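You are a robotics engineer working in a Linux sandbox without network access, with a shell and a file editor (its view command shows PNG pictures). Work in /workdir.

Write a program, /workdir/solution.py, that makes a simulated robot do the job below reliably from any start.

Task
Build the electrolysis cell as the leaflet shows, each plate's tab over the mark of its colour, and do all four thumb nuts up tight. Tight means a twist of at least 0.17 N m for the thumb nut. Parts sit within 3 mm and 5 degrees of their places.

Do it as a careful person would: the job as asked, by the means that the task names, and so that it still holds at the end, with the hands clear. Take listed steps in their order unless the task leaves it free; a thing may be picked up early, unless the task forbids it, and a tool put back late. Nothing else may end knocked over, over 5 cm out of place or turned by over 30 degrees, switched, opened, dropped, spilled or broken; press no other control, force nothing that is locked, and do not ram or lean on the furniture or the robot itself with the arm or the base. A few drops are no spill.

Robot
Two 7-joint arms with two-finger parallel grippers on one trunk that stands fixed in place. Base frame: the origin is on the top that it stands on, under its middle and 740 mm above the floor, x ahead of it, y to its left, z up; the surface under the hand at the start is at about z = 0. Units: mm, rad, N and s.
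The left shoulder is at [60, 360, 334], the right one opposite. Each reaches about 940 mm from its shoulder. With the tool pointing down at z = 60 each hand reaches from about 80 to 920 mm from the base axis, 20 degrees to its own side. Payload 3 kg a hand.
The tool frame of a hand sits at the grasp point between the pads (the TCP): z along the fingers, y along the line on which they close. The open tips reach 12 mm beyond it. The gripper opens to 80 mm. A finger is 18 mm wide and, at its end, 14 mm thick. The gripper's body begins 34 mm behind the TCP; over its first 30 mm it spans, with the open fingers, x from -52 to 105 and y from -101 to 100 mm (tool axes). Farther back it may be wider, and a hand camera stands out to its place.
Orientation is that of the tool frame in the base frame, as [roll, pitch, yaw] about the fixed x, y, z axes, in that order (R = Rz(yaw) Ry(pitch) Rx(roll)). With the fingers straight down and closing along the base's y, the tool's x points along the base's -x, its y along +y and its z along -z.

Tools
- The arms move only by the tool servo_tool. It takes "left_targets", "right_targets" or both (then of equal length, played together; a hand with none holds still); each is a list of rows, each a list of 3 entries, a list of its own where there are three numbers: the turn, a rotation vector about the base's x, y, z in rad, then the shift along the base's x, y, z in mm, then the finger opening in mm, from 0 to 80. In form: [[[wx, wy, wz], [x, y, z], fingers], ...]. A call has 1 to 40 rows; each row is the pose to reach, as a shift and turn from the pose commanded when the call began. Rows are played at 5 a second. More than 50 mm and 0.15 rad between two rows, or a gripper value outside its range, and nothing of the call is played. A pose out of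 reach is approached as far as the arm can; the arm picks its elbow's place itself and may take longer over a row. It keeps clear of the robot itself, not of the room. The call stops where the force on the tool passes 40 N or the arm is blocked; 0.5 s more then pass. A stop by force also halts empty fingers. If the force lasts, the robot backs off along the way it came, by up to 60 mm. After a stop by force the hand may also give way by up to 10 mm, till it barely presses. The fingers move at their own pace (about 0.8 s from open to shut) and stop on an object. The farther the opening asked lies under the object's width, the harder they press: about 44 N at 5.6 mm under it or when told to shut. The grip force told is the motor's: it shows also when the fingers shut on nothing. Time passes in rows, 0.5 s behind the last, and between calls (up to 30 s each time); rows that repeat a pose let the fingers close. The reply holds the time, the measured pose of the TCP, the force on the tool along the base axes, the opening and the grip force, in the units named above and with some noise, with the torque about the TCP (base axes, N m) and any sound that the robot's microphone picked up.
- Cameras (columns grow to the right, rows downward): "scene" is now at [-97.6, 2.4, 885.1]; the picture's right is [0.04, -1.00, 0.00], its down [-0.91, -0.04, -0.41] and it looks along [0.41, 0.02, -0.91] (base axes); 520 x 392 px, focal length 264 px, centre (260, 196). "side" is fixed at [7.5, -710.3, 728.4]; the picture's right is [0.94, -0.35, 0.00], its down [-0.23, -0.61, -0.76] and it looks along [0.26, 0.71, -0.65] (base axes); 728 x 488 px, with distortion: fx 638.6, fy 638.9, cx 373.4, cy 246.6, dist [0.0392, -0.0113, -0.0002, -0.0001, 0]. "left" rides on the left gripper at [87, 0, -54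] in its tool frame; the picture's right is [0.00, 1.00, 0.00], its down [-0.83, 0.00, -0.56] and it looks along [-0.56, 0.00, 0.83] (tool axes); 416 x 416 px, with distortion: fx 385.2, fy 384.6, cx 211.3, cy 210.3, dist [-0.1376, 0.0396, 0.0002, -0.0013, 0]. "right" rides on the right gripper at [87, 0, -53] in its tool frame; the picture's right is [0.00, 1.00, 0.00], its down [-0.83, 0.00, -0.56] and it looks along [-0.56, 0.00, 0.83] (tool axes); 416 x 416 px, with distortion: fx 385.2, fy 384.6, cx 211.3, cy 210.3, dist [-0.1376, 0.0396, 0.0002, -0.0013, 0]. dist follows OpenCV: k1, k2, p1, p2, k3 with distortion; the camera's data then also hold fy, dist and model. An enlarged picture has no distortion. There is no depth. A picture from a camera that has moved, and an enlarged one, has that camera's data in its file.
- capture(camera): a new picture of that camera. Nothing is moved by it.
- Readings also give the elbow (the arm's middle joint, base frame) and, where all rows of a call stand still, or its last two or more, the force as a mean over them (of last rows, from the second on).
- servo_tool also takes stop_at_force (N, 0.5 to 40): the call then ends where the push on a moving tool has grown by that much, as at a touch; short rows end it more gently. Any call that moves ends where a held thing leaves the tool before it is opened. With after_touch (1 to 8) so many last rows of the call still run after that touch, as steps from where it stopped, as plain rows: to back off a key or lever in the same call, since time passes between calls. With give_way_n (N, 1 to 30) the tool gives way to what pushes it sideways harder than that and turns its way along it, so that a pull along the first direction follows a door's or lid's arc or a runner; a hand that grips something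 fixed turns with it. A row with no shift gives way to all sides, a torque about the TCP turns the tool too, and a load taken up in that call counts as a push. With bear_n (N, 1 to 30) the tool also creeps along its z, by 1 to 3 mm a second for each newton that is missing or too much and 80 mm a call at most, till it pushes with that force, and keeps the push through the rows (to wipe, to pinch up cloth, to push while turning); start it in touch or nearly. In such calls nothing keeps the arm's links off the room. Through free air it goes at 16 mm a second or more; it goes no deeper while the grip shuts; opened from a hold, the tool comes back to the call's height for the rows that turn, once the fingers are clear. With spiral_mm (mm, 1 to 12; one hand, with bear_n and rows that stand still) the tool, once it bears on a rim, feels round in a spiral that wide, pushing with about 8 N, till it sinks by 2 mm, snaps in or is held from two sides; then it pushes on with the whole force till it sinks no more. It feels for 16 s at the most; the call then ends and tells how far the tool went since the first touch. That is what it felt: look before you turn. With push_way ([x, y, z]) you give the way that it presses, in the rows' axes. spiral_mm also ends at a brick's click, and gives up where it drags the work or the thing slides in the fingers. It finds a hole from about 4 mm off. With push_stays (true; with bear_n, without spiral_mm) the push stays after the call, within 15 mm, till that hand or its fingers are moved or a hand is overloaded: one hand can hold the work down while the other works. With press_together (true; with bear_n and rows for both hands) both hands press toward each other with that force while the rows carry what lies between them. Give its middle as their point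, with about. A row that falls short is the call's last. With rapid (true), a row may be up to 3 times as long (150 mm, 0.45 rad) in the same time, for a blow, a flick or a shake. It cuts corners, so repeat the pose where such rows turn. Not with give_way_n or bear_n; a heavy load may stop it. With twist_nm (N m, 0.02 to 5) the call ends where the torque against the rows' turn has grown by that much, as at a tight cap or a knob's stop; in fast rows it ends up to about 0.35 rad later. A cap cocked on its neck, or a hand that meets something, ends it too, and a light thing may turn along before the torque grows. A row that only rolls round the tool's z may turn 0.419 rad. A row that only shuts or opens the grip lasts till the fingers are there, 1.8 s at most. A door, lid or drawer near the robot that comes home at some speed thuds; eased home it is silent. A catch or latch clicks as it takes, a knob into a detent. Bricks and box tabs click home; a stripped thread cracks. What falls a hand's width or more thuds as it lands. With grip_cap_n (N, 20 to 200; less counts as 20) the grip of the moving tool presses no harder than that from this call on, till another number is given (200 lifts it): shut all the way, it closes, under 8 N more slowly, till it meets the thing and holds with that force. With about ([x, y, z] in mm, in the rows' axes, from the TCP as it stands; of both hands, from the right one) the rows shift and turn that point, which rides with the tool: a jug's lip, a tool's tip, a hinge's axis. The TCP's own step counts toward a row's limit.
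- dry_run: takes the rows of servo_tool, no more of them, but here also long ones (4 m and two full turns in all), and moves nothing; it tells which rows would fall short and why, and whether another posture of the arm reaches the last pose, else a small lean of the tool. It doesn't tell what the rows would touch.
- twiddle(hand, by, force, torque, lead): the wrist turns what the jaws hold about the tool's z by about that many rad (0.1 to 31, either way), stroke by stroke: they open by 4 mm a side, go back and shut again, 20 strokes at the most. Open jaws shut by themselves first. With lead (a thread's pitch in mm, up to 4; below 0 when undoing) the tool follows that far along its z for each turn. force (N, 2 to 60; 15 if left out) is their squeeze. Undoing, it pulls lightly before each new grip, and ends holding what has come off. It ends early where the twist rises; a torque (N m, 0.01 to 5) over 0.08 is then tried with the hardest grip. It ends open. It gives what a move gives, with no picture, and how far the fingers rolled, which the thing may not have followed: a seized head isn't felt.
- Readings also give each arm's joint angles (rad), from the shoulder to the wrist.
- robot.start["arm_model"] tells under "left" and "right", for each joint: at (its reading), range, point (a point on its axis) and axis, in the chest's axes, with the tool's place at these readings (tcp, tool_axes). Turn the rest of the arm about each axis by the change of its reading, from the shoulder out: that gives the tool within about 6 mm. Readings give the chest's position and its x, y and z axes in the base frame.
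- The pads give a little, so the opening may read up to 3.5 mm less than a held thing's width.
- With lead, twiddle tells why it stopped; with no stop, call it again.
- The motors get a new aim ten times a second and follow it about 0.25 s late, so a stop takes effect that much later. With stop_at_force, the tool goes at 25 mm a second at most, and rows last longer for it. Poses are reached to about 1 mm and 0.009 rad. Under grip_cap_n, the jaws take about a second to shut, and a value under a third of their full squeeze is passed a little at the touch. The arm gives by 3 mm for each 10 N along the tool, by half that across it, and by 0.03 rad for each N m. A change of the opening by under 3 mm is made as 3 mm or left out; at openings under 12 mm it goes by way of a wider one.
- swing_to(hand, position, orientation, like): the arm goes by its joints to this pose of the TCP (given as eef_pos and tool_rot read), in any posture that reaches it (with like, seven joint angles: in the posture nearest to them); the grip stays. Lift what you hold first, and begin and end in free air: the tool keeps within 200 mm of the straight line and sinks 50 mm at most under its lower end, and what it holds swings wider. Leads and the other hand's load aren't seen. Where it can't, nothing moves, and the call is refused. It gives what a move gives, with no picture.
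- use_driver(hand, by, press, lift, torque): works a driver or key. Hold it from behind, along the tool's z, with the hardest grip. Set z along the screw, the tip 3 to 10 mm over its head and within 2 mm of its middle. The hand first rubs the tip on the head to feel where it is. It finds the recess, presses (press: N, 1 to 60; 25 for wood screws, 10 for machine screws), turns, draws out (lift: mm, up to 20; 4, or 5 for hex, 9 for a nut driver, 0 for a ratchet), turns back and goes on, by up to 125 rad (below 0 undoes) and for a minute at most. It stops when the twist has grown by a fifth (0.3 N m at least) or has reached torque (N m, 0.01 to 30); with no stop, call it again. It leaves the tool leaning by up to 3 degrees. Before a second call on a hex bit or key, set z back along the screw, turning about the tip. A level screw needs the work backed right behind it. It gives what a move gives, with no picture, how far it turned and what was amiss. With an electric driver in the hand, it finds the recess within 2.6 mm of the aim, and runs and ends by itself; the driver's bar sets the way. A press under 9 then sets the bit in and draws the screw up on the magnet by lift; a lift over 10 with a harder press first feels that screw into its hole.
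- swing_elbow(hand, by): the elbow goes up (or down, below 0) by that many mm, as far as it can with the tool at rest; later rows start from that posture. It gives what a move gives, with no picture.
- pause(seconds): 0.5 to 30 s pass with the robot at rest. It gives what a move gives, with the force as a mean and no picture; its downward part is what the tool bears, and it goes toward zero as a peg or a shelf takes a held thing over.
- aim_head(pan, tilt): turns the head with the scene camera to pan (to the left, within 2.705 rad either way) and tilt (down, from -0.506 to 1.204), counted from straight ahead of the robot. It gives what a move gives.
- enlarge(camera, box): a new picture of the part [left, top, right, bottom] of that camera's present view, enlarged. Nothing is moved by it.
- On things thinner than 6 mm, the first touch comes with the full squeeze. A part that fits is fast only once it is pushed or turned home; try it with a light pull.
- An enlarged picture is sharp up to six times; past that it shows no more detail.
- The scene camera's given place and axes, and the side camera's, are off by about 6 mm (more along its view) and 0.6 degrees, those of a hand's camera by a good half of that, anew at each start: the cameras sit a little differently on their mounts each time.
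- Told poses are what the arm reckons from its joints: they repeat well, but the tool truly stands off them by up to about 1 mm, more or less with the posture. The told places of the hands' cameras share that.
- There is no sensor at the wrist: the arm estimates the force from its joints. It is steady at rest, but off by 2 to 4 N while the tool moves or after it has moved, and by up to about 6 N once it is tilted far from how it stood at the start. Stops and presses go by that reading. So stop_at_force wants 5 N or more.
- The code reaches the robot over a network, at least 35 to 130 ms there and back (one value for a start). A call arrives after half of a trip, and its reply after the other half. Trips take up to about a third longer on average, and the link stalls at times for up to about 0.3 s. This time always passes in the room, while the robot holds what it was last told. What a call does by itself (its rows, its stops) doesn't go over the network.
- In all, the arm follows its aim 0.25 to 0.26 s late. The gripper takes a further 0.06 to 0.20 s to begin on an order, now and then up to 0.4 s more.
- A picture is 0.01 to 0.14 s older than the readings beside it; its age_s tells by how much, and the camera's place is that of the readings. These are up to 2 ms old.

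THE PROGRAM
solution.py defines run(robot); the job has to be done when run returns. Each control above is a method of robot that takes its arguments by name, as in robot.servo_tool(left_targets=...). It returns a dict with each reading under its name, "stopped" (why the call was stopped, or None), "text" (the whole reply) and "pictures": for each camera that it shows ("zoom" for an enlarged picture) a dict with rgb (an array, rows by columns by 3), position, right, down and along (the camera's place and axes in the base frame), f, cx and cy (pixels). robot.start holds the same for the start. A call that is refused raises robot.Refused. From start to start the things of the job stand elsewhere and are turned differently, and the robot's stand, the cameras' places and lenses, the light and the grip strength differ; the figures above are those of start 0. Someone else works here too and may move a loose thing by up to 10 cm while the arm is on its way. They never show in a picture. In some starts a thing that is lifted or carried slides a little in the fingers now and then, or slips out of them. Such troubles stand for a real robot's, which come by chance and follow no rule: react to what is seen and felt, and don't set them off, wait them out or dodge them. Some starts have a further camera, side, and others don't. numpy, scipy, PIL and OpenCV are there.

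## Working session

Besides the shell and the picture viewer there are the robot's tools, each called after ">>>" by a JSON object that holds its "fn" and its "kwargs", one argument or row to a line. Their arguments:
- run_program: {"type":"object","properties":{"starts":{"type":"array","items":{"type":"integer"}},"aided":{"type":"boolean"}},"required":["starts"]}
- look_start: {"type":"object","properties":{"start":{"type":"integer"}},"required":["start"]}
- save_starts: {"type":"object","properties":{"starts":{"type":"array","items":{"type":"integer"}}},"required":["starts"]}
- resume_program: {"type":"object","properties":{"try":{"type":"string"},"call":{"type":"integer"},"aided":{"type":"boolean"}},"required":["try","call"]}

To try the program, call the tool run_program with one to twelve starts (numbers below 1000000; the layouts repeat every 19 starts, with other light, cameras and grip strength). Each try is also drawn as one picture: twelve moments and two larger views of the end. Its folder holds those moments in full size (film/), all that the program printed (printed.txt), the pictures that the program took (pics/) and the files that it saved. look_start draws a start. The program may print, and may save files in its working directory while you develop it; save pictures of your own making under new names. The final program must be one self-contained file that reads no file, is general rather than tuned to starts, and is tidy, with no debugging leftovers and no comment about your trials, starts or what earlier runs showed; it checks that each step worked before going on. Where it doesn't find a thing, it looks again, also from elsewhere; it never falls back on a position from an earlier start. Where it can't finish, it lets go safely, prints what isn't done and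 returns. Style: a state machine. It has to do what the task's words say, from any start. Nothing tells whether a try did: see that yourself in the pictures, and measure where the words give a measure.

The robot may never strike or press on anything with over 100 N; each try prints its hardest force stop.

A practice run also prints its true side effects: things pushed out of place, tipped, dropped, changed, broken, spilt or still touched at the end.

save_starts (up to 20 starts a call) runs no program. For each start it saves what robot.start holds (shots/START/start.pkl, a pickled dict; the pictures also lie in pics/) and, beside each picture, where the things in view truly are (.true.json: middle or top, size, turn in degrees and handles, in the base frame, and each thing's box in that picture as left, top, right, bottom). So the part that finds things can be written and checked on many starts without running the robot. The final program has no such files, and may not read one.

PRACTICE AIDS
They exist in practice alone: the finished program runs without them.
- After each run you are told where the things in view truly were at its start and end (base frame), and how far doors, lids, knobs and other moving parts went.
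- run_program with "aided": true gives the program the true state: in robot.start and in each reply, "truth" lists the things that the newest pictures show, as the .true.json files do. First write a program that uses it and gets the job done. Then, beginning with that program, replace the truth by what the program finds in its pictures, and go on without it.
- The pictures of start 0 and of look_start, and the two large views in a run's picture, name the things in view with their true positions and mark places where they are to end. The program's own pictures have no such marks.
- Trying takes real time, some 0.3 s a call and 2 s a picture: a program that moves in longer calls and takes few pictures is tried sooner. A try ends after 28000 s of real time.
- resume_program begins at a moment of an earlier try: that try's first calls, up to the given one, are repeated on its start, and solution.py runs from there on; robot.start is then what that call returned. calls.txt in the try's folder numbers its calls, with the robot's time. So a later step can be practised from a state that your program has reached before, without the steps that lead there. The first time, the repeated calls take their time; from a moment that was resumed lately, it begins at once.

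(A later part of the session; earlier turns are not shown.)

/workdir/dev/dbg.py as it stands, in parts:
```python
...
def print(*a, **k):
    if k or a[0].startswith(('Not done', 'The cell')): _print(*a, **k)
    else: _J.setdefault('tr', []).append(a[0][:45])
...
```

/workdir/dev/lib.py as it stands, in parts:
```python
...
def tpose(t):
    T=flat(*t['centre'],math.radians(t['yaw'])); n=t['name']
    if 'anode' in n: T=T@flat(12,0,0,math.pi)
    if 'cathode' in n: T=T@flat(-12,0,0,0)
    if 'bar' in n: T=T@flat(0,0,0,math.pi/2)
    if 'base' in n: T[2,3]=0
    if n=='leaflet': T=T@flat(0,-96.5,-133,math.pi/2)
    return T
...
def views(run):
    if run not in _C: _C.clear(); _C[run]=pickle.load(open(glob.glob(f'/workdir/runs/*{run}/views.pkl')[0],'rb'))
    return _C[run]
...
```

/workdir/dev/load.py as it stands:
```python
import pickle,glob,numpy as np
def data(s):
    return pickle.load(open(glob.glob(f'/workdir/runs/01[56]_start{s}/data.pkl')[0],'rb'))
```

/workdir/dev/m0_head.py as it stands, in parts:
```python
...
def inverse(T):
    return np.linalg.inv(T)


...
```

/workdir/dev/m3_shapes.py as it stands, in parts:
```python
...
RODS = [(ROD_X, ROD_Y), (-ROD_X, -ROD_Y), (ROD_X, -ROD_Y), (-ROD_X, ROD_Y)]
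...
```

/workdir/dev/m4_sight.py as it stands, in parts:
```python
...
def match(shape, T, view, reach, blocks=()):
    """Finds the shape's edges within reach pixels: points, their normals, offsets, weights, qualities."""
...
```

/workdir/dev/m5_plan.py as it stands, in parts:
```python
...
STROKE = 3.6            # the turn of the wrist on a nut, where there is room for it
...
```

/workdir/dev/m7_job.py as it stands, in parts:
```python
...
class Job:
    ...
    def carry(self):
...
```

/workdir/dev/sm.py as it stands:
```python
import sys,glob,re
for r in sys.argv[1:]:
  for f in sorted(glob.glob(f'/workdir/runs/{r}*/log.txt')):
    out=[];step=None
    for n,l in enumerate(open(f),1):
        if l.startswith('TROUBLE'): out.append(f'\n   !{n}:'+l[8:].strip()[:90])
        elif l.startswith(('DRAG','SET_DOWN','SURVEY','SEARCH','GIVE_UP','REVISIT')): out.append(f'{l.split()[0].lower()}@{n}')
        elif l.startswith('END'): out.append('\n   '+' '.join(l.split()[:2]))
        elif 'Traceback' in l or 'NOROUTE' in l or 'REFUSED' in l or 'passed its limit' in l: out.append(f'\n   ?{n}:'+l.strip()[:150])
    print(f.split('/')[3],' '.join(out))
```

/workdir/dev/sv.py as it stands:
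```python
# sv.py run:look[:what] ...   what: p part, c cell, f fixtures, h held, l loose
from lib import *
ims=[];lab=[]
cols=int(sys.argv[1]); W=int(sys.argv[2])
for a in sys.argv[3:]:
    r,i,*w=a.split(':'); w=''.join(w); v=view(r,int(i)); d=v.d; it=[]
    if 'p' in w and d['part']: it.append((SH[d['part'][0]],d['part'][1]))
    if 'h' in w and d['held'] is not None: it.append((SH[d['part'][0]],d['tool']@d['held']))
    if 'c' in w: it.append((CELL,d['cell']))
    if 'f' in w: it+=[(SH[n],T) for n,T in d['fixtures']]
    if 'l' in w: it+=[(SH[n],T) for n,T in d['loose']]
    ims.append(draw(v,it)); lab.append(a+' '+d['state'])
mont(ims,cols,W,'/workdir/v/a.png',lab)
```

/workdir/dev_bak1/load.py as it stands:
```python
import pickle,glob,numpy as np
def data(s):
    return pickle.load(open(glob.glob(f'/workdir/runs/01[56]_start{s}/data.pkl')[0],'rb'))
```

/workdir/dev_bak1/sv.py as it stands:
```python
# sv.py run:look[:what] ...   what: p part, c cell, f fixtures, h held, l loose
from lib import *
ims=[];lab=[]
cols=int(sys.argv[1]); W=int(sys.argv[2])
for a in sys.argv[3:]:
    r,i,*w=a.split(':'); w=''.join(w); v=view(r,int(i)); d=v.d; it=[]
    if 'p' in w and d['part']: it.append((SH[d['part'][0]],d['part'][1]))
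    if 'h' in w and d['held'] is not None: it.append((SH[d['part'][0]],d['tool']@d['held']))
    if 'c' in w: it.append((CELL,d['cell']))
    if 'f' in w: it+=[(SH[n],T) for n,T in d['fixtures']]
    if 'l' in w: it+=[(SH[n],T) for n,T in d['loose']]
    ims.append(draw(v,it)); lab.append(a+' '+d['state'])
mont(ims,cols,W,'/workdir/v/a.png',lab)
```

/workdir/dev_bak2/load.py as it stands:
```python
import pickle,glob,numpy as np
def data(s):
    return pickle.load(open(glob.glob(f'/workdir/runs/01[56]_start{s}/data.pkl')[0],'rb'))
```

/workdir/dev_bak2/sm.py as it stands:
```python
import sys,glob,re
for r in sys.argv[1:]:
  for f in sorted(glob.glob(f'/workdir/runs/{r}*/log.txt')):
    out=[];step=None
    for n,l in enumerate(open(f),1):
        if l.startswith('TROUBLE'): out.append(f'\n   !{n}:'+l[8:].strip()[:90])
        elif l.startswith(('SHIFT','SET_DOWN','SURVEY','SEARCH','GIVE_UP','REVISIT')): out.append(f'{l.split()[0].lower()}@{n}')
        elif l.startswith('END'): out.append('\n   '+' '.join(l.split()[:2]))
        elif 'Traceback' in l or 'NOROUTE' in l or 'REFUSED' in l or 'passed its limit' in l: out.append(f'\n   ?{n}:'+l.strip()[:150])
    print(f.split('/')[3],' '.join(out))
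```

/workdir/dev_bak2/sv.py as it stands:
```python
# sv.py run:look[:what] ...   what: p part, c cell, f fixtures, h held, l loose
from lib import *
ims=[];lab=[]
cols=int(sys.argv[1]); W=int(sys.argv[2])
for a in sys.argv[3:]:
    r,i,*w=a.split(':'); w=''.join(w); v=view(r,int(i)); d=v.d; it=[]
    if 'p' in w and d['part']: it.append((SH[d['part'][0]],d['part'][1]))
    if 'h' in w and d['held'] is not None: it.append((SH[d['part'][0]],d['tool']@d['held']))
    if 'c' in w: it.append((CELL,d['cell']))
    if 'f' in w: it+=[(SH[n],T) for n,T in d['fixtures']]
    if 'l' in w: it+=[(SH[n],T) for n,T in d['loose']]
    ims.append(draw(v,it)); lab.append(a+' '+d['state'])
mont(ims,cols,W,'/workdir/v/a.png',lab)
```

>>> {"fn": "run_program", "kwargs": {
  "starts": [4,13,15,0,17,18],
  "aided": true
}}

```text
start 4: the program ran to its end; ended at 2213 s after 1717 calls; force stops 2, the hardest at 40 N; side effects: none; picture: runs/025_start4/film.png
truly, at the start (base frame, mm): cell base middle [301.0, 121.0, 40.0], turned 138.0 degrees; cell gasket middle [293.0, 455.0, 16.0], turned -87.0 degrees; anode plate middle [370.0, 308.0, 20.0], turned -94.0 degrees; membrane frame middle [441.0, 456.0, 6.0], turned -90.0 degrees; cathode plate middle [286.0, 302.0, 19.0], turned -92.0 degrees; cell gasket middle [451.0, 294.0, 20.0], turned -90.0 degrees; top cell block middle [469.0, 141.0, 9.0], turned -78.0 degrees; clamp bar middle [434.0, -140.0, 15.0], turned -91.0 degrees; clamp bar middle [412.0, -185.0, 18.0], turned -88.0 degrees; thumb nut middle [182.0, -226.0, 8.0], turned 40.0 degrees; thumb nut middle [122.0, -71.0, 8.0], turned 172.0 degrees; thumb nut middle [236.0, -3.0, 8.0], turned 1.0 degrees; thumb nut middle [422.0, -75.0,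 12.0], turned 29.0 degrees; leaflet middle [632.0, 36.0, 133.0], turned -90.0 degrees
truly, at the end (base frame, mm): cell base middle [301.0, 120.0, 40.0], turned 114.0 degrees; cell gasket middle [301.0, 120.0, 31.0], turned -66.0 degrees; anode plate middle [306.0, 108.0, 34.0], turned 114.0 degrees; membrane frame middle [301.0, 120.0, 37.0], turned -66.0 degrees; cathode plate middle [296.0, 130.0, 41.0], turned 114.0 degrees; cell gasket middle [301.0, 119.0, 44.0], turned -66.0 degrees; top cell block middle [301.0, 119.0, 54.0], turned -66.0 degrees; clamp bar middle [290.0, 143.0, 67.0], turned -65.0 degrees; clamp bar middle [312.0, 96.0, 67.0], turned -66.0 degrees; thumb nut middle [275.0, 79.0, 79.0], turned -49.0 degrees; thumb nut middle [327.0, 160.0, 79.0], turned 11.0 degrees; thumb nut middle [348.0, 112.0, 79.0], turned -48.0 degrees; thumb nut middle [254.0, 127.0, 79.0], turned -62.0 degrees
Not done: not all thumb nuts are tight

start 13: the program ran to its end; ended at 2309 s after 1742 calls; force stops 2, the hardest at 40 N; side effects: none; picture: runs/025_start13/film.png
truly, at the start (base frame, mm): cell base middle [195.0, -36.0, 40.0], turned -122.0 degrees; cell gasket middle [277.0, 350.0, 20.0], turned -90.0 degrees; anode plate middle [366.0, 208.0, 20.0], turned -81.0 degrees; membrane frame middle [385.0, 353.0, 18.0], turned -87.0 degrees; cathode plate middle [261.0, 221.0, 20.0], turned -96.0 degrees; cell gasket middle [452.0, 187.0, 20.0], turned -96.0 degrees; top cell block middle [500.0, -453.0, 9.0], turned 1.0 degrees; clamp bar middle [398.0, -177.0, 8.0], turned -90.0 degrees; clamp bar middle [409.0, -304.0, 18.0], turned -94.0 degrees; thumb nut middle [393.0, -109.0, 8.0], turned 112.0 degrees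; thumb nut middle [462.0, -67.0, 8.0], turned -139.0 degrees; thumb nut middle [484.0, -197.0, 12.0], turned 46.0 degrees; thumb nut middle [106.0, -201.0, 8.0], turned 52.0 degrees; leaflet middle [619.0, 6.0, 133.0], turned -92.0 degrees
truly, at the end (base frame, mm): cell base middle [194.0, -32.0, 40.0], turned -157.0 degrees; cell gasket middle [194.0, -32.0, 44.0], turned -157.0 degrees; anode plate middle [205.0, -27.0, 34.0], turned -157.0 degrees; membrane frame middle [194.0, -32.0, 38.0], turned 23.0 degrees; cathode plate middle [183.0, -37.0, 41.0], turned -157.0 degrees; cell gasket middle [193.0, -32.0, 31.0], turned -157.0 degrees; top cell block middle [194.0, -32.0, 55.0], turned 23.0 degrees; clamp bar middle [171.0, -42.0, 68.0], turned 23.0 degrees; clamp bar middle [218.0, -22.0, 68.0], turned 23.0 degrees; thumb nut middle [185.0, -79.0, 79.0], turned 160.0 degrees; thumb nut middle [202.0, 15.0, 79.0], turned -26.0 degrees; thumb nut middle [154.0, -5.0, 79.0], turned -152.0 degrees; thumb nut middle [233.0, -59.0, 79.0], turned 69.0 degrees
Not done: not all thumb nuts are tight

start 15: the program ran to its end; ended at 2085 s after 1700 calls; force stops 1, the hardest at 40 N; side effects: none; picture: runs/025_start15/film.png
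truly, at the start (base frame, mm): cell base middle [317.0, -36.0, 40.0], turned -170.0 degrees; cell gasket middle [288.0, 344.0, 19.0], turned -100.0 degrees; anode plate middle [360.0, 208.0, 20.0], turned -93.0 degrees; membrane frame middle [389.0, 341.0, 17.0], turned -103.0 degrees; cathode plate middle [266.0, 209.0, 20.0], turned -92.0 degrees; cell gasket middle [455.0, 191.0, 20.0], turned -89.0 degrees; top cell block middle [130.0, -178.0, 9.0], turned -40.0 degrees; clamp bar middle [419.0, -172.0, 8.0], turned -88.0 degrees; clamp bar middle [405.0, -294.0, 18.0], turned -100.0 degrees; thumb nut middle [573.0, -344.0, 8.0], turned -27.0 degrees; thumb nut middle [226.0, -175.0, 8.0], turned 142.0 degrees; thumb nut middle [508.0, -200.0, 10.0], turned -7.0 degrees; thumb nut middle [458.0, -45.0, 8.0], turned -168.0 degrees; leaflet middle [632.0, -28.0, 133.0], turned -89.0 degrees
truly, at the end (base frame, mm): cell base middle [313.0, -31.0, 40.0], turned 180.0 degrees; cell gasket middle [314.0, -31.0, 44.0], turned 0.0 degrees; anode plate middle [325.0, -31.0, 34.0], turned 180.0 degrees; membrane frame middle [313.0, -31.0, 38.0], turned 180.0 degrees; cathode plate middle [301.0, -32.0, 41.0], turned 180.0 degrees; cell gasket middle [313.0, -31.0, 31.0], turned 180.0 degrees; top cell block middle [313.0, -32.0, 55.0], turned 0.0 degrees; clamp bar middle [288.0, -32.0, 68.0], turned 180.0 degrees; clamp bar middle [340.0, -31.0, 68.0], turned 180.0 degrees; thumb nut middle [288.0, 9.0, 79.0], turned 21.0 degrees; thumb nut middle [340.0, 9.0, 79.0], turned -26.0 degrees; thumb nut middle [339.0, -71.0, 79.0], turned 120.0 degrees; thumb nut middle [287.0, -71.0, 79.0], turned -162.0 degrees
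Not done: not all thumb nuts are tight

start 0: the program ran to its end; ended at 2319 s after 1801 calls; force stops 1, the hardest at 40 N; side effects: none; picture: runs/025_start0/film.png
truly, at the start (base frame, mm): cell base middle [238.0, 20.0, 40.0], turned 27.0 degrees; cell gasket middle [261.0, 337.0, 20.0], turned -95.0 degrees; anode plate middle [373.0, 211.0, 20.0], turned -86.0 degrees; membrane frame middle [345.0, 342.0, 20.0], turned -100.0 degrees; cathode plate middle [274.0, 203.0, 20.0], turned -99.0 degrees; cell gasket middle [459.0, 220.0, 14.0], turned -96.0 degrees; top cell block middle [141.0, -165.0, 9.0], turned 157.0 degrees; clamp bar middle [423.0, -236.0, 17.0], turned -85.0 degrees; clamp bar middle [388.0, -291.0, 18.0], turned -89.0 degrees; thumb nut middle [289.0, -126.0, 8.0], turned -18.0 degrees; thumb nut middle [592.0, -280.0, 8.0], turned 4.0 degrees; thumb nut middle [468.0, -192.0, 12.0], turned 135.0 degrees; thumb nut middle [415.0, -329.0, 12.0], turned 168.0 degrees; leaflet middle [634.0, -1.0, 133.0], turned -89.0 degrees
truly, at the end (base frame, mm): cell base middle [238.0, 18.0, 40.0], turned 8.0 degrees; cell gasket middle [238.0, 18.0, 31.0], turned -172.0 degrees; anode plate middle [226.0, 16.0, 34.0], turned 9.0 degrees; membrane frame middle [238.0, 18.0, 37.0], turned -172.0 degrees; cathode plate middle [250.0, 20.0, 41.0], turned 8.0 degrees; cell gasket middle [238.0, 18.0, 44.0], turned -172.0 degrees; top cell block middle [238.0, 19.0, 54.0], turned -171.0 degrees; clamp bar middle [263.0, 22.0, 67.0], turned -171.0 degrees; clamp bar middle [213.0, 15.0, 67.0], turned -171.0 degrees; thumb nut middle [258.0, 61.0, 79.0], turned -26.0 degrees; thumb nut middle [207.0, 54.0, 79.0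], turned -63.0 degrees; thumb nut middle [218.0, -25.0, 79.0], turned 118.0 degrees; thumb nut middle [270.0, -18.0, 79.0], turned -119.0 degrees
Not done: not all thumb nuts are tight

start 17: the program ran to its end; ended at 2107 s after 1704 calls; force stops 0; side effects: none; picture: runs/025_start17/film.png
truly, at the start (base frame, mm): cell base middle [285.0, -88.0, 40.0], turned -175.0 degrees; cell gasket middle [265.0, 245.0, 20.0], turned -90.0 degrees; anode plate middle [371.0, 99.0, 20.0], turned -80.0 degrees; membrane frame middle [361.0, 246.0, 20.0], turned -102.0 degrees; cathode plate middle [278.0, 121.0, 20.0], turned -90.0 degrees; cell gasket middle [455.0, 95.0, 20.0], turned -90.0 degrees; top cell block middle [83.0, -154.0, 9.0], turned -124.0 degrees; clamp bar middle [390.0, -313.0, 18.0], turned -90.0 degrees; clamp bar middle [404.0, -274.0, 8.0], turned -93.0 degrees; thumb nut middle [469.0, -359.0, 12.0], turned 165.0 degrees; thumb nut middle [518.0, -540.0, 8.0], turned -56.0 degrees; thumb nut middle [594.0, -364.0, 8.0], turned 38.0 degrees; thumb nut middle [383.0, -232.0, 8.0], turned -179.0 degrees; leaflet middle [611.0, -84.0, 133.0], turned -87.0 degrees
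truly, at the end (base frame, mm): cell base middle [285.0, -87.0, 40.0], turned -179.0 degrees; cell gasket middle [285.0, -87.0, 31.0], turned 1.0 degrees; anode plate middle [297.0, -87.0, 34.0], turned -179.0 degrees; membrane frame middle [285.0, -87.0, 37.0], turned -179.0 degrees; cathode plate middle [272.0, -87.0, 41.0], turned -178.0 degrees; cell gasket middle [285.0, -87.0, 44.0], turned 1.0 degrees; top cell block middle [285.0, -87.0, 54.0], turned 1.0 degrees; clamp bar middle [259.0, -87.0, 67.0], turned -179.0 degrees; clamp bar middle [311.0, -86.0, 67.0], turned -179.0 degrees; thumb nut middle [258.0, -47.0, 79.0], turned 174.0 degrees; thumb nut middle [310.0, -46.0, 79.0], turned -93.0 degrees; thumb nut middle [311.0, -126.0, 79.0], turned -108.0 degrees; thumb nut middle [259.0, -127.0, 79.0], turned 93.0 degrees
Not done: not all thumb nuts are tight

start 18: the program ran to its end; ended at 386 s after 221 calls; force stops 0; side effects: none; picture: runs/025_start18/film.png
truly, at the start (base frame, mm): cell base middle [166.0, 77.0, 40.0], turned -105.0 degrees; cell gasket middle [214.0, 453.0, 20.0], turned -90.0 degrees; anode plate middle [311.0, 314.0, 20.0], turned -110.0 degrees; membrane frame middle [298.0, 443.0, 20.0], turned -85.0 degrees; cathode plate middle [207.0, 309.0, 20.0], turned -94.0 degrees; cell gasket middle [403.0, 324.0, 14.0], turned -91.0 degrees; top cell block middle [200.0, -163.0, 9.0], turned 127.0 degrees; clamp bar middle [340.0, -95.0, 18.0], turned -89.0 degrees; clamp bar middle [356.0, -154.0, 18.0], turned -96.0 degrees; thumb nut middle [427.0, 63.0, 8.0], turned -38.0 degrees; thumb nut middle [340.0, -236.0, 12.0], turned 55.0 degrees; thumb nut middle [280.0, 69.0, 8.0], turned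 165.0 degrees; thumb nut middle [298.0, -6.0, 8.0], turned -131.0 degrees; leaflet middle [579.0, 100.0, 133.0], turned -90.0 degrees
truly, at the end (base frame, mm): cell base middle [166.0, 77.0, 40.0], turned -105.0 degrees; cell gasket middle [214.0, 453.0, 20.0], turned -90.0 degrees; anode plate middle [169.0, 88.0, 35.0], turned -106.0 degrees; membrane frame middle [167.0, 76.0, 38.0], turned -105.0 degrees; cathode plate middle [207.0, 309.0, 20.0], turned -94.0 degrees; cell gasket middle [166.0, 76.0, 32.0], turned -105.0 degrees; top cell block middle [200.0, -163.0, 9.0], turned 127.0 degrees; clamp bar middle [340.0, -95.0, 18.0], turned -89.0 degrees; clamp bar middle [356.0, -154.0, 18.0], turned -96.0 degrees; thumb nut middle [427.0, 63.0, 8.0], turned -38.0 degrees; thumb nut middle [340.0, -236.0, 12.0], turned 55.0 degrees; thumb nut middle [280.0, 69.0, 8.0], turned 165.0 degrees; thumb nut middle [298.0, -6.0, 8.0], turned -131.0 degrees
Not done: a cathode plate is not on; a gasket is not on; a top block is not on; a clamp bar is not on; a clamp bar is not on; a thumb nut is not on; a thumb nut is not on; a thumb nut is not on; a thumb nut is not on; not all thumb nuts are tight
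```

```bash
cd /workdir; python3 dev/sm.py 025; for s in 4 17; do grep STROKE runs/025_start$s/log.txt | awk '{printf "%s:%s:%s ", $3,$4,$6} END {print ""}' | cut -c1-2000; grep -m3 "grip_cap_n': 200" runs/025_start$s/log.txt; done
```

```text
025_start0 
   !152:check the gasket is not on the cell search@156 set_down@409 
   ?1897:#1624 2108.9 servo r  [222.2 -26.2  85.2] y-18 t0 w 21.8 g 43.9 F [1.1, 1.7, 0.8] Mz 0.39 stopped in row 3 (right hand): the force on the tool passed  
   END 2318.8
025_start13 drag@186 set_down@225 
   !236:set_down the membrane frame is not where it was search@240 set_down@738 
   ?1309:#1054 1457.5 servo r  [214.8 -80.9  86.5] y-121 t0 w 21.4 g 31.0 F [2.6, 0.1, -1.8] Mz 0.19 stopped in row 7 (right hand): the force on the tool passe 
   ?1537:#1282 1741.9 servo l  [182.2   9.2  85.5] y93 t0 w 22.1 g 31.0 F [2.1, -0.1, -1.2] Mz -0.33 stopped in row 3 (left hand): the force on the tool passed 
   END 2309.2
025_start15 
   !343:approach the left hand did not get where it should: it fell short 
   !354:approach the left hand did not get where it should: it fell short 
   !673:approach the thumb nut is not where it was search@679 set_down@721 
   ?1701:#1447 1799.0 servo l  [337.4   9.2  85.4] y16 t0 w 21.9 g 41.8 F [1.6, -1.2, -0.4] Mz 0.26 stopped in row 9 (left hand): the force on the tool passed  
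   END 2085.4
025_start17 
   !123:check the gasket does not lie on its seat 
   !363:carry the part slipped out of the fingers search@368 
   !680:grip the part slipped out of the fingers search@687 
   END 2107.3
025_start18 set_down@117 
   !286:choose there is no way to take the cathode plate as it seems to lie search@289 
   !295:choose there is no way to take the cathode plate as it seems to lie search@298 
   !305:choose there is no way to take the cathode plate as it seems to lie search@308 
   !314:choose there is no way to take the cathode plate as it seems to lie search@317 
   !323:choose there is no way to take the cathode plate as it seems to lie search@326 
   !333:choose there is no way to take the cathode plate as it seems to lie search@336 
   !342:choose there is no way to take the cathode plate as it seems to lie search@345 
   !352:choose there is no way to take the cathode plate as it seems to lie search@355 
   !362:choose there is no way to take the cathode plate as it seems to lie search@365 
   !371:choose there is no way to take the cathode plate as it seems to lie search@374 
   !381:choose there is no way to take the cathode plate as it seems to lie search@384 
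   !391:choose there is no way to take the cathode plate as it seems to lie search@394 
   !400:choose there is no way to take the cathode plate as it seems to lie search@403 
   !409:choose there is no way to take the cathode plate as it seems to lie give_up@411 
   END 386.4
025_start4 drag@261 
   !638:approach the right hand did not get where it should: it fell short 
   ?664:#425 swing_to REFUSED swing_to was refused: it found no way there; nothing moved 
   ?665:#426 swing_to REFUSED swing_to was refused: it found no way there; nothing moved 
   ?1473:#1238 1634.4 servo r  [251.8 112.7  84.6] y-78 t0 w 22.4 g 29.0 F [-1.8, 1.1, -0.7] Mz 0.02 stopped in row 6 (right hand): the force on the tool passe 
   ?1475:#1242 1640.5 servo r  [250.7 111.2  84. ] y123 t1 w 32.6 g 0.1 F [0.6, 0.0, -0.5] Mz -0.01 stopped in row 9 (right hand): the force on the tool passed 
   END 2213.1
3:a3.6:-0.02 3:a3.6:-0.02 3:a3.6:0.00 3:a3.6:-0.02 3:a3.6:-0.02 3:a3.6:-0.01 3:a3.6:0.05 3:a1.1:0.01 1:a3.6:0.00 1:a3.6:-0.01 1:a3.6:0.00 1:a3.6:-0.01 1:a3.6:0.00 1:a3.6:0.00 1:a3.6:0.01 1:a0.9:0.01 0:a3.6:-0.02 0:a3.6:0.02 0:a3.6:0.00 0:a3.6:0.00 0:a3.6:-0.03 0:a3.6:0.00 0:a3.6:-0.02 0:a0.7:0.03 2:a3.4:0.03 2:a3.4:-0.02 2:a3.4:0.00 2:a3.4:-0.03 2:a3.4:0.02 2:a3.4:-0.04 2:a3.4:0.11 2:a2.1:-0.03 0:a1.0:-0.03 0:a3.6:-0.07 1:a1.0:-0.04 1:a3.6:-0.03 2:a1.0:-0.03 2:a3.6:-0.03 3:a1.0:-0.02 3:a3.6:0.00 0:a1.0:0.01 0:a3.6:-0.03 1:a1.0:0.00 1:a3.6:0.01 2:a1.0:0.10 2:a1.8:-0.05 2:a3.6:0.09 3:a1.0:0.03 3:a3.6:0.18 0:a1.0:0.02 0:a3.6:0.09 1:a1.0:0.08 1:a1.8:0.09 1:a1.8:0.05 2:a1.0:0.00 2:a3.6:0.11 3:a1.0:-0.02 3:a3.6:-0.14 0:a1.0:0.27 1:a1.0:0.12 1:a1.8:0.01 1:a3.6:0.07 2:a1.0:0.01 2:a3.6:-0.13 3:a1.0:0.10 3:a1.8:0.09 3:a1.8:0.37 0:a1.0:-0.26 0:a3.6:-0.14 1:a1.0:-0.02 1:a3.6:-0.08 2:a1.0:0.01 2:a3.6:-0.04 3:a1.0:0.00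 3:a3.6:-0.04 0:a1.0:0.04 0:a3.6:0.01 1:a1.0:-0.06 1:a3.6:-0.02 2:a1.0:-0.02 2:a3.6:-0.08 3:a1.0:0.17 3:a1.8:0.11 3:a1.8:0.16 0:a1.0:0.24 1:a1.0:0.03 1:a3.6:0.03 2:a1.0:-0.05 2:a3.6:-0.13 3:a1.0:0.22 3:a1.8:0.24 0:a1.0:-0.09 0:a3.6:-0.17 1:a1.0:0.11 1:a1.8:0.21 1:a1.8:0.22 2:a1.0:-0.07 2:a3.6:-0.11 3:a1.0:0.15 3:a1.8:0.14 3:a1.8:0.17 0:a1.0:0.25 1:a1.0:0.10 1:a1.8:0.19 1:a1.8:0.05 2:a1.0:-0.08 2:a3.6:-0.18 3:a1.0:-0.07 3:a3.6:-0.01 
  #814 1128.6 servo r {'grip_cap_n': 200} [254.1 108.9  87.2] y18 t0 w 22.4 g 29.0 F [-0.7, 1.0, 0.4] Mz 0.03  
  #824 1138.7 servo r {'grip_cap_n': 200} [254.1 108.9  86.9] y18 t0 w 23.1 g 29.0 F [0.2, 0.2, -1.9] Mz -0.02  
  #841 1159.6 servo r {'grip_cap_n': 200} [346.3 133.6  87. ] y18 t0 w 23.1 g 28.8 F [0.8, -1.2, 0.8] Mz 0.12  
0:a3.6:-0.01 0:a3.6:-0.03 0:a3.6:0.02 0:a3.6:-0.02 0:a3.6:0.01 0:a3.6:-0.02 0:a3.6:-0.02 0:a0.7:-0.03 1:a3.6:-0.02 1:a3.6:-0.03 1:a3.6:-0.01 1:a3.6:-0.01 1:a3.6:-0.02 1:a3.6:0.00 1:a3.6:0.02 1:a0.7:0.04 2:a3.6:-0.06 2:a3.6:-0.02 2:a3.6:-0.02 2:a3.6:0.02 2:a3.6:0.01 2:a3.6:-0.02 2:a3.6:0.00 2:a0.7:0.03 3:a3.6:-0.01 3:a3.6:-0.02 3:a3.6:-0.01 3:a3.6:-0.02 3:a3.6:0.00 3:a3.6:-0.02 3:a3.6:-0.01 3:a0.7:-0.01 0:a1.0:0.02 0:a3.6:0.17 1:a1.0:-0.03 1:a3.6:0.01 2:a1.0:-0.03 2:a3.6:-0.07 3:a1.0:-0.01 3:a3.6:0.01 0:a1.0:-0.05 0:a3.6:0.06 1:a1.0:-0.03 1:a3.6:0.06 2:a1.0:-0.02 2:a3.6:0.02 3:a1.0:-0.03 3:a3.6:0.00 0:a1.0:-0.07 0:a3.6:-0.05 1:a1.0:0.30 2:a1.0:0.10 2:a1.8:-0.12 2:a3.6:0.08 3:a1.0:0.18 3:a1.8:0.08 3:a3.6:0.20 0:a1.0:0.04 0:a3.6:-0.08 1:a1.0:-0.09 1:a3.6:-0.06 2:a1.0:0.34 3:a1.0:-0.12 3:a3.6:0.22 0:a1.0:0.07 0:a3.6:-0.15 1:a1.0:0.17 1:a1.8:0.07 1:a3.6:0.18 2:a1.0:0.35 3:a1.0:-0.12 3:a3.6:0.25 0:a1.0:0.07 0:a3.6:-0.06 1:a1.0:0.36 2:a1.0:0.30 3:a1.0:-0.24 3:a3.6:0.17 0:a1.0:0.23 0:a1.8:0.24 1:a1.0:0.42 2:a1.0:0.36 3:a1.0:-0.12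 3:a3.6:0.24 0:a1.0:0.18 0:a1.8:0.00 0:a3.6:-0.03 1:a1.0:0.08 1:a1.8:0.11 1:a1.8:0.08 2:a1.0:0.18 2:a1.8:0.45 3:a1.0:-0.20 3:a3.6:0.29 0:a1.0:0.15 0:a1.8:0.08 0:a1.8:0.26 1:a1.0:0.11 1:a1.8:0.39 2:a1.0:0.22 2:a1.8:0.31 3:a1.0:-0.14 3:a3.6:0.05 
  #854 1133.3 servo l {'grip_cap_n': 200} [ 262.2 -129.7   87.8] y-175 t0 w 21.3 g 39.3 F [0.1, 1.0, 1.7] Mz -0.1  
  #861 1140.8 servo l {'grip_cap_n': 200} [ 262.5 -129.7   87.4] y-175 t0 w 22.4 g 38.9 F [0.4, 0.8, 0.9] Mz -0.12  
  #878 1161.0 servo l {'grip_cap_n': 200} [305.9 -45.9  87.6] y-175 t0 w 23.0 g 38.5 F [-2.1, 1.6, 2.0] Mz 0.03  
```

```bash
cd /workdir/dev; cat > an8.py <<'E'
from lib import *
import re
for run in sys.argv[1:]:
    V=views(run); L=open(f'/workdir/runs/{run}/log.txt').read().split('\n')
    ev=[];cur=None
    for l in L:
        m=re.match(r'  look (\d+)',l)
        if m: cur=dict(v=int(m[1]),s=[]); ev.append(cur)
        m=re.match(r'   STROKE nut (\d) a(\S+) twist (\S+) h(\S+)',l)
        if m: cur['s'].append((int(m[1]),float(m[2]),float(m[3]),float(m[4])))
    ev=[e for e in ev if V[e['v']]['state'] in('tighten','run_down')]
    def nuts(e):
        d=V[e['v']]; c=[t for t in d['truth'] if t['name']=='cell base'][0]; C=tpose(c); out={}
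        for t in d['truth']:
            if t['name']=='thumb nut':
                p=carry(inverse(C),t['centre']); k=int(np.argmin([math.dist(p[:2],r) for r in RODS])); out[k]=(t['yaw']-c['yaw'],t['centre'][2])
        return out,c['yaw']
    print(run)
    for a,b in zip(ev,ev[1:]):
        if not a['s'] or V[a['v']]['state']!='tighten': continue
        k=a['s'][0][0]; (A,ca),(B,cb)=nuts(a),nuts(b); cmd=sum(s[1] for s in a['s'])
        if k not in A or k not in B: continue
        d=math.radians(A[k][0]-B[k][0]); d=(d+0.5)%math.tau-0.5
        print(f" n{k} {V[a['v']]['hand'][0]} cmd{cmd:.1f} got{d:.2f} z{B[k][1]:.0f} cell{cb-ca:.0f}",[s[2] for s in a['s']],end=' |' if k<3 else '\n')
E
python3 an8.py 025_start17 025_start4 025_start0 | cut -c1-260
```

```text
025_start17
 n0 l cmd4.6 got4.43 z80 cell0 [0.02, 0.17] | n1 l cmd4.6 got4.78 z80 cell0 [-0.03, 0.01] | n2 l cmd4.6 got4.78 z80 cell0 [-0.03, -0.07] | n3 l cmd4.6 got4.76 z80 cell0 [-0.01, 0.01]
 n0 l cmd4.6 got4.73 z79 cell0 [-0.05, 0.06] | n1 l cmd4.6 got4.69 z79 cell0 [-0.03, 0.06] | n2 l cmd4.6 got4.69 z79 cell0 [-0.02, 0.02] | n3 l cmd4.6 got4.71 z79 cell0 [-0.03, 0.0]
 n0 l cmd4.6 got2.64 z79 cell0 [-0.07, -0.05] | n1 l cmd1.0 got0.51 z79 cell0 [0.3] | n2 l cmd6.4 got2.81 z79 cell0 [0.1, -0.12, 0.08] | n3 l cmd6.4 got3.00 z79 cell-1 [0.18, 0.08, 0.2]
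 n0 l cmd4.6 got0.02 z79 cell0 [0.04, -0.08] | n1 l cmd4.6 got1.47 z79 cell0 [-0.09, -0.06] | n2 l cmd1.0 got0.00 z79 cell0 [0.34] | n3 l cmd4.6 got0.02 z79 cell0 [-0.12, 0.22]
 n0 l cmd4.6 got0.02 z79 cell0 [0.07, -0.15] | n1 l cmd6.4 got-0.02 z79 cell-1 [0.17, 0.07, 0.18] | n2 l cmd1.0 got0.00 z79 cell0 [0.35] | n3 l cmd4.6 got0.02 z79 cell0 [-0.12, 0.25]
 n0 l cmd4.6 got0.00 z79 cell-1 [0.07, -0.06] | n1 l cmd1.0 got0.00 z79 cell0 [0.36] | n2 l cmd1.0 got0.00 z79 cell0 [0.3] | n3 l cmd4.6 got0.00 z79 cell0 [-0.24, 0.17]
 n0 l cmd2.8 got0.00 z79 cell0 [0.23, 0.24] | n1 l cmd1.0 got0.00 z79 cell0 [0.42] | n2 l cmd1.0 got0.00 z79 cell0 [0.36] | n3 l cmd4.6 got0.02 z79 cell0 [-0.12, 0.24]
 n0 l cmd6.4 got0.02 z79 cell0 [0.18, 0.0, -0.03] | n1 l cmd4.6 got0.00 z79 cell0 [0.08, 0.11, 0.08] | n2 l cmd2.8 got0.00 z79 cell0 [0.18, 0.45] | n3 l cmd4.6 got0.00 z79 cell0 [-0.2, 0.29]
 n0 l cmd4.6 got-0.02 z79 cell-1 [0.15, 0.08, 0.26] | n1 l cmd2.8 got0.00 z79 cell0 [0.11, 0.39] | n2 l cmd2.8 got0.00 z79 cell0 [0.22, 0.31] |025_start4
 n0 r cmd4.6 got4.57 z80 cell0 [-0.03, -0.07] | n1 r cmd4.6 got4.61 z80 cell0 [-0.04, -0.03] | n2 r cmd4.6 got4.59 z80 cell0 [-0.03, -0.03] | n3 r cmd4.6 got4.61 z80 cell0 [-0.02, 0.0]
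 n0 r cmd4.6 got4.38 z79 cell0 [0.01, -0.03] | n1 r cmd4.6 got4.52 z79 cell0 [0.0, 0.01] | n2 r cmd6.4 got5.78 z79 cell0 [0.1, -0.05, 0.09] | n3 r cmd4.6 got4.63 z79 cell0 [0.03, 0.18]
 n0 r cmd4.6 got2.34 z79 cell-1 [0.02, 0.09] | n1 r cmd4.6 got1.71 z79 cell0 [0.08, 0.09, 0.05] | n2 r cmd4.6 got1.54 z79 cell-1 [0.0, 0.11] | n3 r cmd4.6 got1.68 z79 cell-1 [-0.02, -0.14]
 n0 r cmd1.0 got0.49 z79 cell0 [0.27] | n1 r cmd6.4 got0.52 z79 cell-2 [0.12, 0.01, 0.07] | n2 r cmd4.6 got0.10 z79 cell0 [0.01, -0.13] | n3 r cmd4.6 got0.28 z79 cell-1 [0.1, 0.09, 0.37]
 n0 r cmd4.6 got0.00 z79 cell-1 [-0.26, -0.14] | n1 r cmd4.6 got0.00 z79 cell-1 [-0.02, -0.08] | n2 r cmd4.6 got0.02 z79 cell0 [0.01, -0.04] | n3 r cmd4.6 got-0.02 z79 cell-1 [0.0, -0.04]
 n0 r cmd4.6 got0.00 z79 cell-1 [0.04, 0.01] | n1 r cmd4.6 got-0.02 z79 cell-2 [-0.06, -0.02] | n2 r cmd4.6 got-0.02 z79 cell-1 [-0.02, -0.08] | n3 r cmd4.6 got0.00 z79 cell-1 [0.17, 0.11, 0.16]
 n0 r cmd1.0 got0.00 z79 cell0 [0.24] | n1 r cmd4.6 got0.00 z79 cell-1 [0.03, 0.03] | n2 r cmd4.6 got-0.02 z79 cell-2 [-0.05, -0.13] | n3 r cmd2.8 got0.00 z79 cell0 [0.22, 0.24]
 n0 r cmd4.6 got0.00 z79 cell-1 [-0.09, -0.17] | n1 r cmd4.6 got0.00 z79 cell-1 [0.11, 0.21, 0.22] | n2 r cmd4.6 got0.00 z79 cell-1 [-0.07, -0.11] | n3 r cmd4.6 got0.00 z79 cell-1 [0.15, 0.14, 0.17]
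 n0 r cmd1.0 got0.00 z79 cell0 [0.25] | n1 r cmd4.6 got0.00 z79 cell-1 [0.1, 0.19, 0.05] | n2 r cmd4.6 got0.00 z79 cell-1 [-0.08, -0.18] |025_start0
 n0 r cmd4.6 got4.61 z80 cell0 [-0.01, 0.0] | n1 r cmd4.6 got4.64 z80 cell0 [0.02, 0.0] | n2 r cmd4.6 got4.75 z80 cell0 [-0.01, 0.08] | n3 r cmd4.6 got4.45 z80 cell-1 [-0.01, 0.14]
 n0 r cmd4.6 got4.61 z79 cell0 [0.01, 0.02] | n1 r cmd4.6 got4.50 z79 cell0 [0.07, 0.08] | n2 r cmd4.6 got4.71 z79 cell0 [0.05, 0.03] | n3 r cmd4.6 got4.68 z79 cell0 [-0.18, 0.05]
 n0 r cmd4.6 got2.76 z79 cell0 [0.09, 0.16, 0.05] | n1 r cmd2.8 got2.08 z79 cell0 [0.19, 0.3] | n2 r cmd4.6 got2.58 z79 cell0 [0.02, -0.14] | n3 r cmd4.6 got3.16 z79 cell0 [-0.03, 0.09]
 n0 r cmd4.6 got0.00 z79 cell-1 [-0.01, -0.09] | n1 r cmd4.6 got0.28 z79 cell0 [-0.05, -0.01] | n2 r cmd6.4 got0.00 z79 cell-1 [0.12, -0.06, 0.04] | n3 r cmd4.6 got0.00 z79 cell-1 [-0.08, -0.1]
 n0 r cmd4.6 got-0.02 z79 cell-1 [0.06, -0.04] | n1 r cmd4.6 got0.02 z79 cell0 [-0.03, 0.08] | n2 r cmd4.6 got0.00 z79 cell-1 [0.07, -0.07] | n3 r cmd4.6 got-0.02 z79 cell-2 [0.0, -0.21]
 n0 r cmd2.8 got0.02 z79 cell0 [0.19, 0.24] | n1 r cmd4.6 got-0.02 z79 cell-1 [-0.08, -0.07] | n2 r cmd6.4 got0.02 z79 cell0 [0.2, 0.03, -0.13] | n3 r cmd4.6 got0.00 z79 cell-2 [-0.07, -0.12]
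 n0 r cmd4.6 got0.00 z79 cell0 [0.1, 0.12, 0.07] | n1 r cmd4.6 got-0.02 z79 cell-1 [0.03, -0.02] | n2 r cmd4.6 got0.02 z79 cell0 [0.09, 0.2, 0.11] | n3 r cmd4.6 got0.00 z79 cell-1 [-0.01, -0.09]
 n0 r cmd4.6 got0.00 z79 cell-1 [0.06, -0.03] | n1 r cmd1.0 got0.00 z79 cell0 [0.31] | n2 r cmd4.6 got0.00 z79 cell-1 [0.18, 0.09, 0.11] | n3 r cmd6.4 got0.00 z79 cell-1 [0.16, 0.03, -0.14]
 n0 r cmd1.0 got0.00 z79 cell0 [0.23] | n1 r cmd4.6 got0.00 z79 cell0 [0.0, 0.01] | n2 r cmd4.6 got-0.02 z79 cell-1 [0.18, 0.23, 0.18] |
```

```bash
cd /workdir; grep -n '^TIGHTEN' runs/025_start4/log.txt | sed -n '9p'; n=$(grep -n '^TIGHTEN' runs/025_start4/log.txt | sed -n '9p' | cut -d: -f1); sed -n "$((n-3)),$((n+30))p" runs/025_start4/log.txt | cut -c1-150; sed -n '1468,1476p' runs/025_start4/log.txt | cut -c1-200; sed -n '940,942p' runs/025_start4/calls.txt | cut -c1-200
```

```text
1245:TIGHTEN  12
   STROKE nut 3 a3.6 twist 0.18 h-0.66
  #1007 1360.5 servo r  [293.1  74.2 110.8] y18 t0 w 33.0 g 0.0 F [-0.1, -0.3, 1.3] Mz -0.14  
  #1008 1361.7 servo r  [292.5  73.4 176.2] y18 t0 w 33.0 g 0.0 F [-0.9, 1.7, -0.6] Mz 0.11  
TIGHTEN  12
  #1009 1362.9 servo r  [253.9 110.5 175.5] y18 t0 w 33.0 g 0.0 F [0.7, -0.3, 0.0] Mz -0.09  
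  #1010 1364.1 servo r  [254.8 109.3 121. ] y17 t0 w 33.0 g 0.1 F [0.4, 1.4, -0.1] Mz 0.13  
  look 96 r
    best_fit cell base (300.5 121.8 0.2 y138 t0) 0.63  err[-0.5  0.8  0.2] tt0
    fit cell base (300.4 121.9 0.2 y138 t0) 0.77  err[-0.6  0.9  0.2] tt0
  #1013 1366.8 servo r  [254.9 109.6 106.2] y18 t0 w 33.0 g 0.1 F [1.8, -0.4, -0.2] Mz 0.16  
  #1014 1368.4 servo r {'stop_at_force': 8.0} [254.2 109.8  85.8] y18 t1 w 33.0 g 0.0 F [0.5, 0.1, 0.1] Mz 0.12  
  #1015 1369.2 servo r  [254.3 109.7  85.7] y18 t0 w 33.0 g 0.1 F [0.7, 0.2, 0.3] Mz 0.13  
  #1016 1370.2 servo r {'grip_cap_n': 200} [254.4 109.5  85.6] y18 t0 w 23.1 g 29.7 F [1.2, -0.5, 2.0] Mz 0.11  
  #1017 1371.4 servo r  [254.4 109.3  85.4] y-39 t0 w 23.1 g 29.0 F [-0.4, 1.5, -0.3] Mz 0.31  
  #1019 1373.6 servo r  [254.5 109.1  85.3] y-39 t0 w 33.0 g 0.1 F [-0.8, 2.2, -0.2] Mz 0.11  
  #1021 1376.0 servo r  [254.6 109.5  84.9] y18 t0 w 33.0 g 0.0 F [-0.7, 0.0, 0.7] Mz 0.07  
   STROKE nut 0 a1.0 twist 0.02 h-0.82
  #1022 1376.8 servo r  [254.4 109.6  86.4] y18 t0 w 33.0 g 0.0 F [-0.5, -0.7, -0.8] Mz -0.09  
  #1023 1377.7 servo r  [254.4 109.5  86.2] y18 t0 w 33.0 g 0.1 F [-0.6, -0.6, -0.8] Mz -0.08  
  #1024 1378.5 servo r  [254.4 109.5  84.9] y18 t0 w 33.0 g 0.2 F [-0.7, 0.7, -0.2] Mz -0.04  
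  #1025 1379.4 servo r  [254.5 109.7  85.6] y18 t0 w 33.0 g 0.0 F [0.5, 0.9, -0.1] Mz 0.0  
  #1026 1380.6 servo r {'grip_cap_n': 200} [254.5 109.4  85.5] y18 t0 w 22.1 g 29.1 F [1.0, -0.4, -0.4] Mz -0.01  
  #1027 1383.1 servo r  [254.3 109.   85.2] y172 t0 w 21.8 g 29.3 F [2.7, -2.4, 0.3] Mz 0.05  
  #1029 1386.1 servo r  [254.3 109.1  85.2] y172 t0 w 32.6 g 0.1 F [2.3, -0.2, 0.2] Mz 0.03  
  #1031 1389.7 servo r  [254.  109.9  84.9] y18 t0 w 32.6 g 0.0 F [1.1, 0.5, 0.8] Mz 0.01  
   STROKE nut 0 a3.6 twist 0.09 h-1.00
  #1032 1390.9 servo r  [254.3 109.4 110.2] y18 t0 w 32.6 g 0.1 F [-0.3, -1.4, -1.5] Mz -0.13  
  #1033 1392.2 servo r  [254.  109.1 175.9] y18 t0 w 32.6 g 0.0 F [-0.1, 0.4, -1.8] Mz -0.07  
TIGHTEN  12
  #1034 1393.7 servo r  [346.8 133.3 175.8] y18 t0 w 32.6 g 0.0 F [-1.2, 1.9, -0.2] Mz 0.24  
  #1035 1394.9 servo r  [346.2 133.9 120.3] y18 t0 w 32.6 g 0.0 F [0.9, 0.2, 0.7] Mz -0.03  
  look 97 r
    best_fit cell base (299.3 121.0 -0.0 y138 t0) 0.69  err[-0.7 -0.  -0. ] tt0
    fit cell base (299.2 121.0 0.0 y138 t0) 0.78  err[-0.8  0.   0. ] tt0
  #1233 1628.3 servo r  [253.  114.   85.1] y-44 t0 w 32.6 g 0.1 F [-0.6, 1.1, 0.7] Mz 0.09  
  #1235 1630.6 servo r  [252.5 113.6  85.4] y13 t0 w 32.6 g 0.2 F [-0.8, 0.1, -0.3] Mz -0.01  
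   STROKE nut 0 a1.0 twist -0.26 h-1.00
  #1236 1631.5 servo r  [252.7 113.5  85.3] y13 t0 w 32.6 g 0.1 F [-0.5, 0.3, -0.2] Mz 0.01  
  #1237 1632.7 servo r {'grip_cap_n': 200} [252.6 113.6  85.3] y13 t0 w 22.4 g 29.0 F [-1.4, -1.2, 2.2] Mz -0.01  
  #1238 1634.4 servo r  [251.8 112.7  84.6] y-78 t0 w 22.4 g 29.0 F [-1.8, 1.1, -0.7] Mz 0.02 stopped in row 6 (right hand): the force on the tool passed its limit  
  #1240 1636.5 servo r  [251.8 112.7  84.6] y-78 t0 w 32.6 g 0.0 F [-0.1, 1.3, -0.6] Mz 0.06  
  #1242 1640.5 servo r  [250.7 111.2  84. ] y123 t1 w 32.6 g 0.1 F [0.6, 0.0, -0.5] Mz -0.01 stopped in row 9 (right hand): the force on the tool passed its limit  
   STROKE nut 0 a3.6 twist -0.14 h-1.00
940 1280.2 s servo_tool
941 1281.4 s pause
942 1282.4 s servo_tool
```

```bash
cd /workdir; sed -n '283,298p' runs/025_start18/log.txt | cut -c1-170; cd dev; python3 - <<'E'
from lib import *
V=views('025_start18'); print([(i,d['state']) for i,d in enumerate(V)][-16:])
E
python3 sv.py 3 520 025_start18:33:fl 025_start18:34:fl 025_start18:36:fl
```

```text
    fit cell base (166.4 76.6 -0.1 y-105 t0) 0.64  err[ 0.4 -0.4 -0.1] tt0
    best_fit membrane frame (166.9 77.2 37.0 y-105 t0) 0.78  err[-0.1  1.2 -1. ] tt0
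CHOOSE cathode plate 3
TROUBLE choose there is no way to take the cathode plate as it seems to lie
RECOVER cathode plate 3
CHOOSE cathode plate 3
SEARCH cathode plate 3
  #181 247.6 servo r  [208.2 253.3 156.6] y-90 t17 w 64.4 g 0.1 F [2.7, -0.2, 1.6] Mz 0.05  
  look 34 r
    search cathode plate (207.6 321.8 17.9 y-94 t0) 0.77  err[-0.2  0.8 -2.1] tt0
    search cathode plate (265.3 252.7 33.4 y-176 t28) 0.38  err[ 57.5 -68.2  13.4] tt0
CHOOSE cathode plate 3
TROUBLE choose there is no way to take the cathode plate as it seems to lie
RECOVER cathode plate 3
CHOOSE cathode plate 3
SEARCH cathode plate 3
[(31, 'align'), (32, 'align'), (33, 'check'), (34, 'search'), (35, 'search'), (36, 'search'), (37, 'search'), (38, 'search'), (39, 'search'), (40, 'search'), (41, 'search'), (42, 'search'), (43, 'search'), (44, 'search'), (45, 'search'), (46, 'search')]
```

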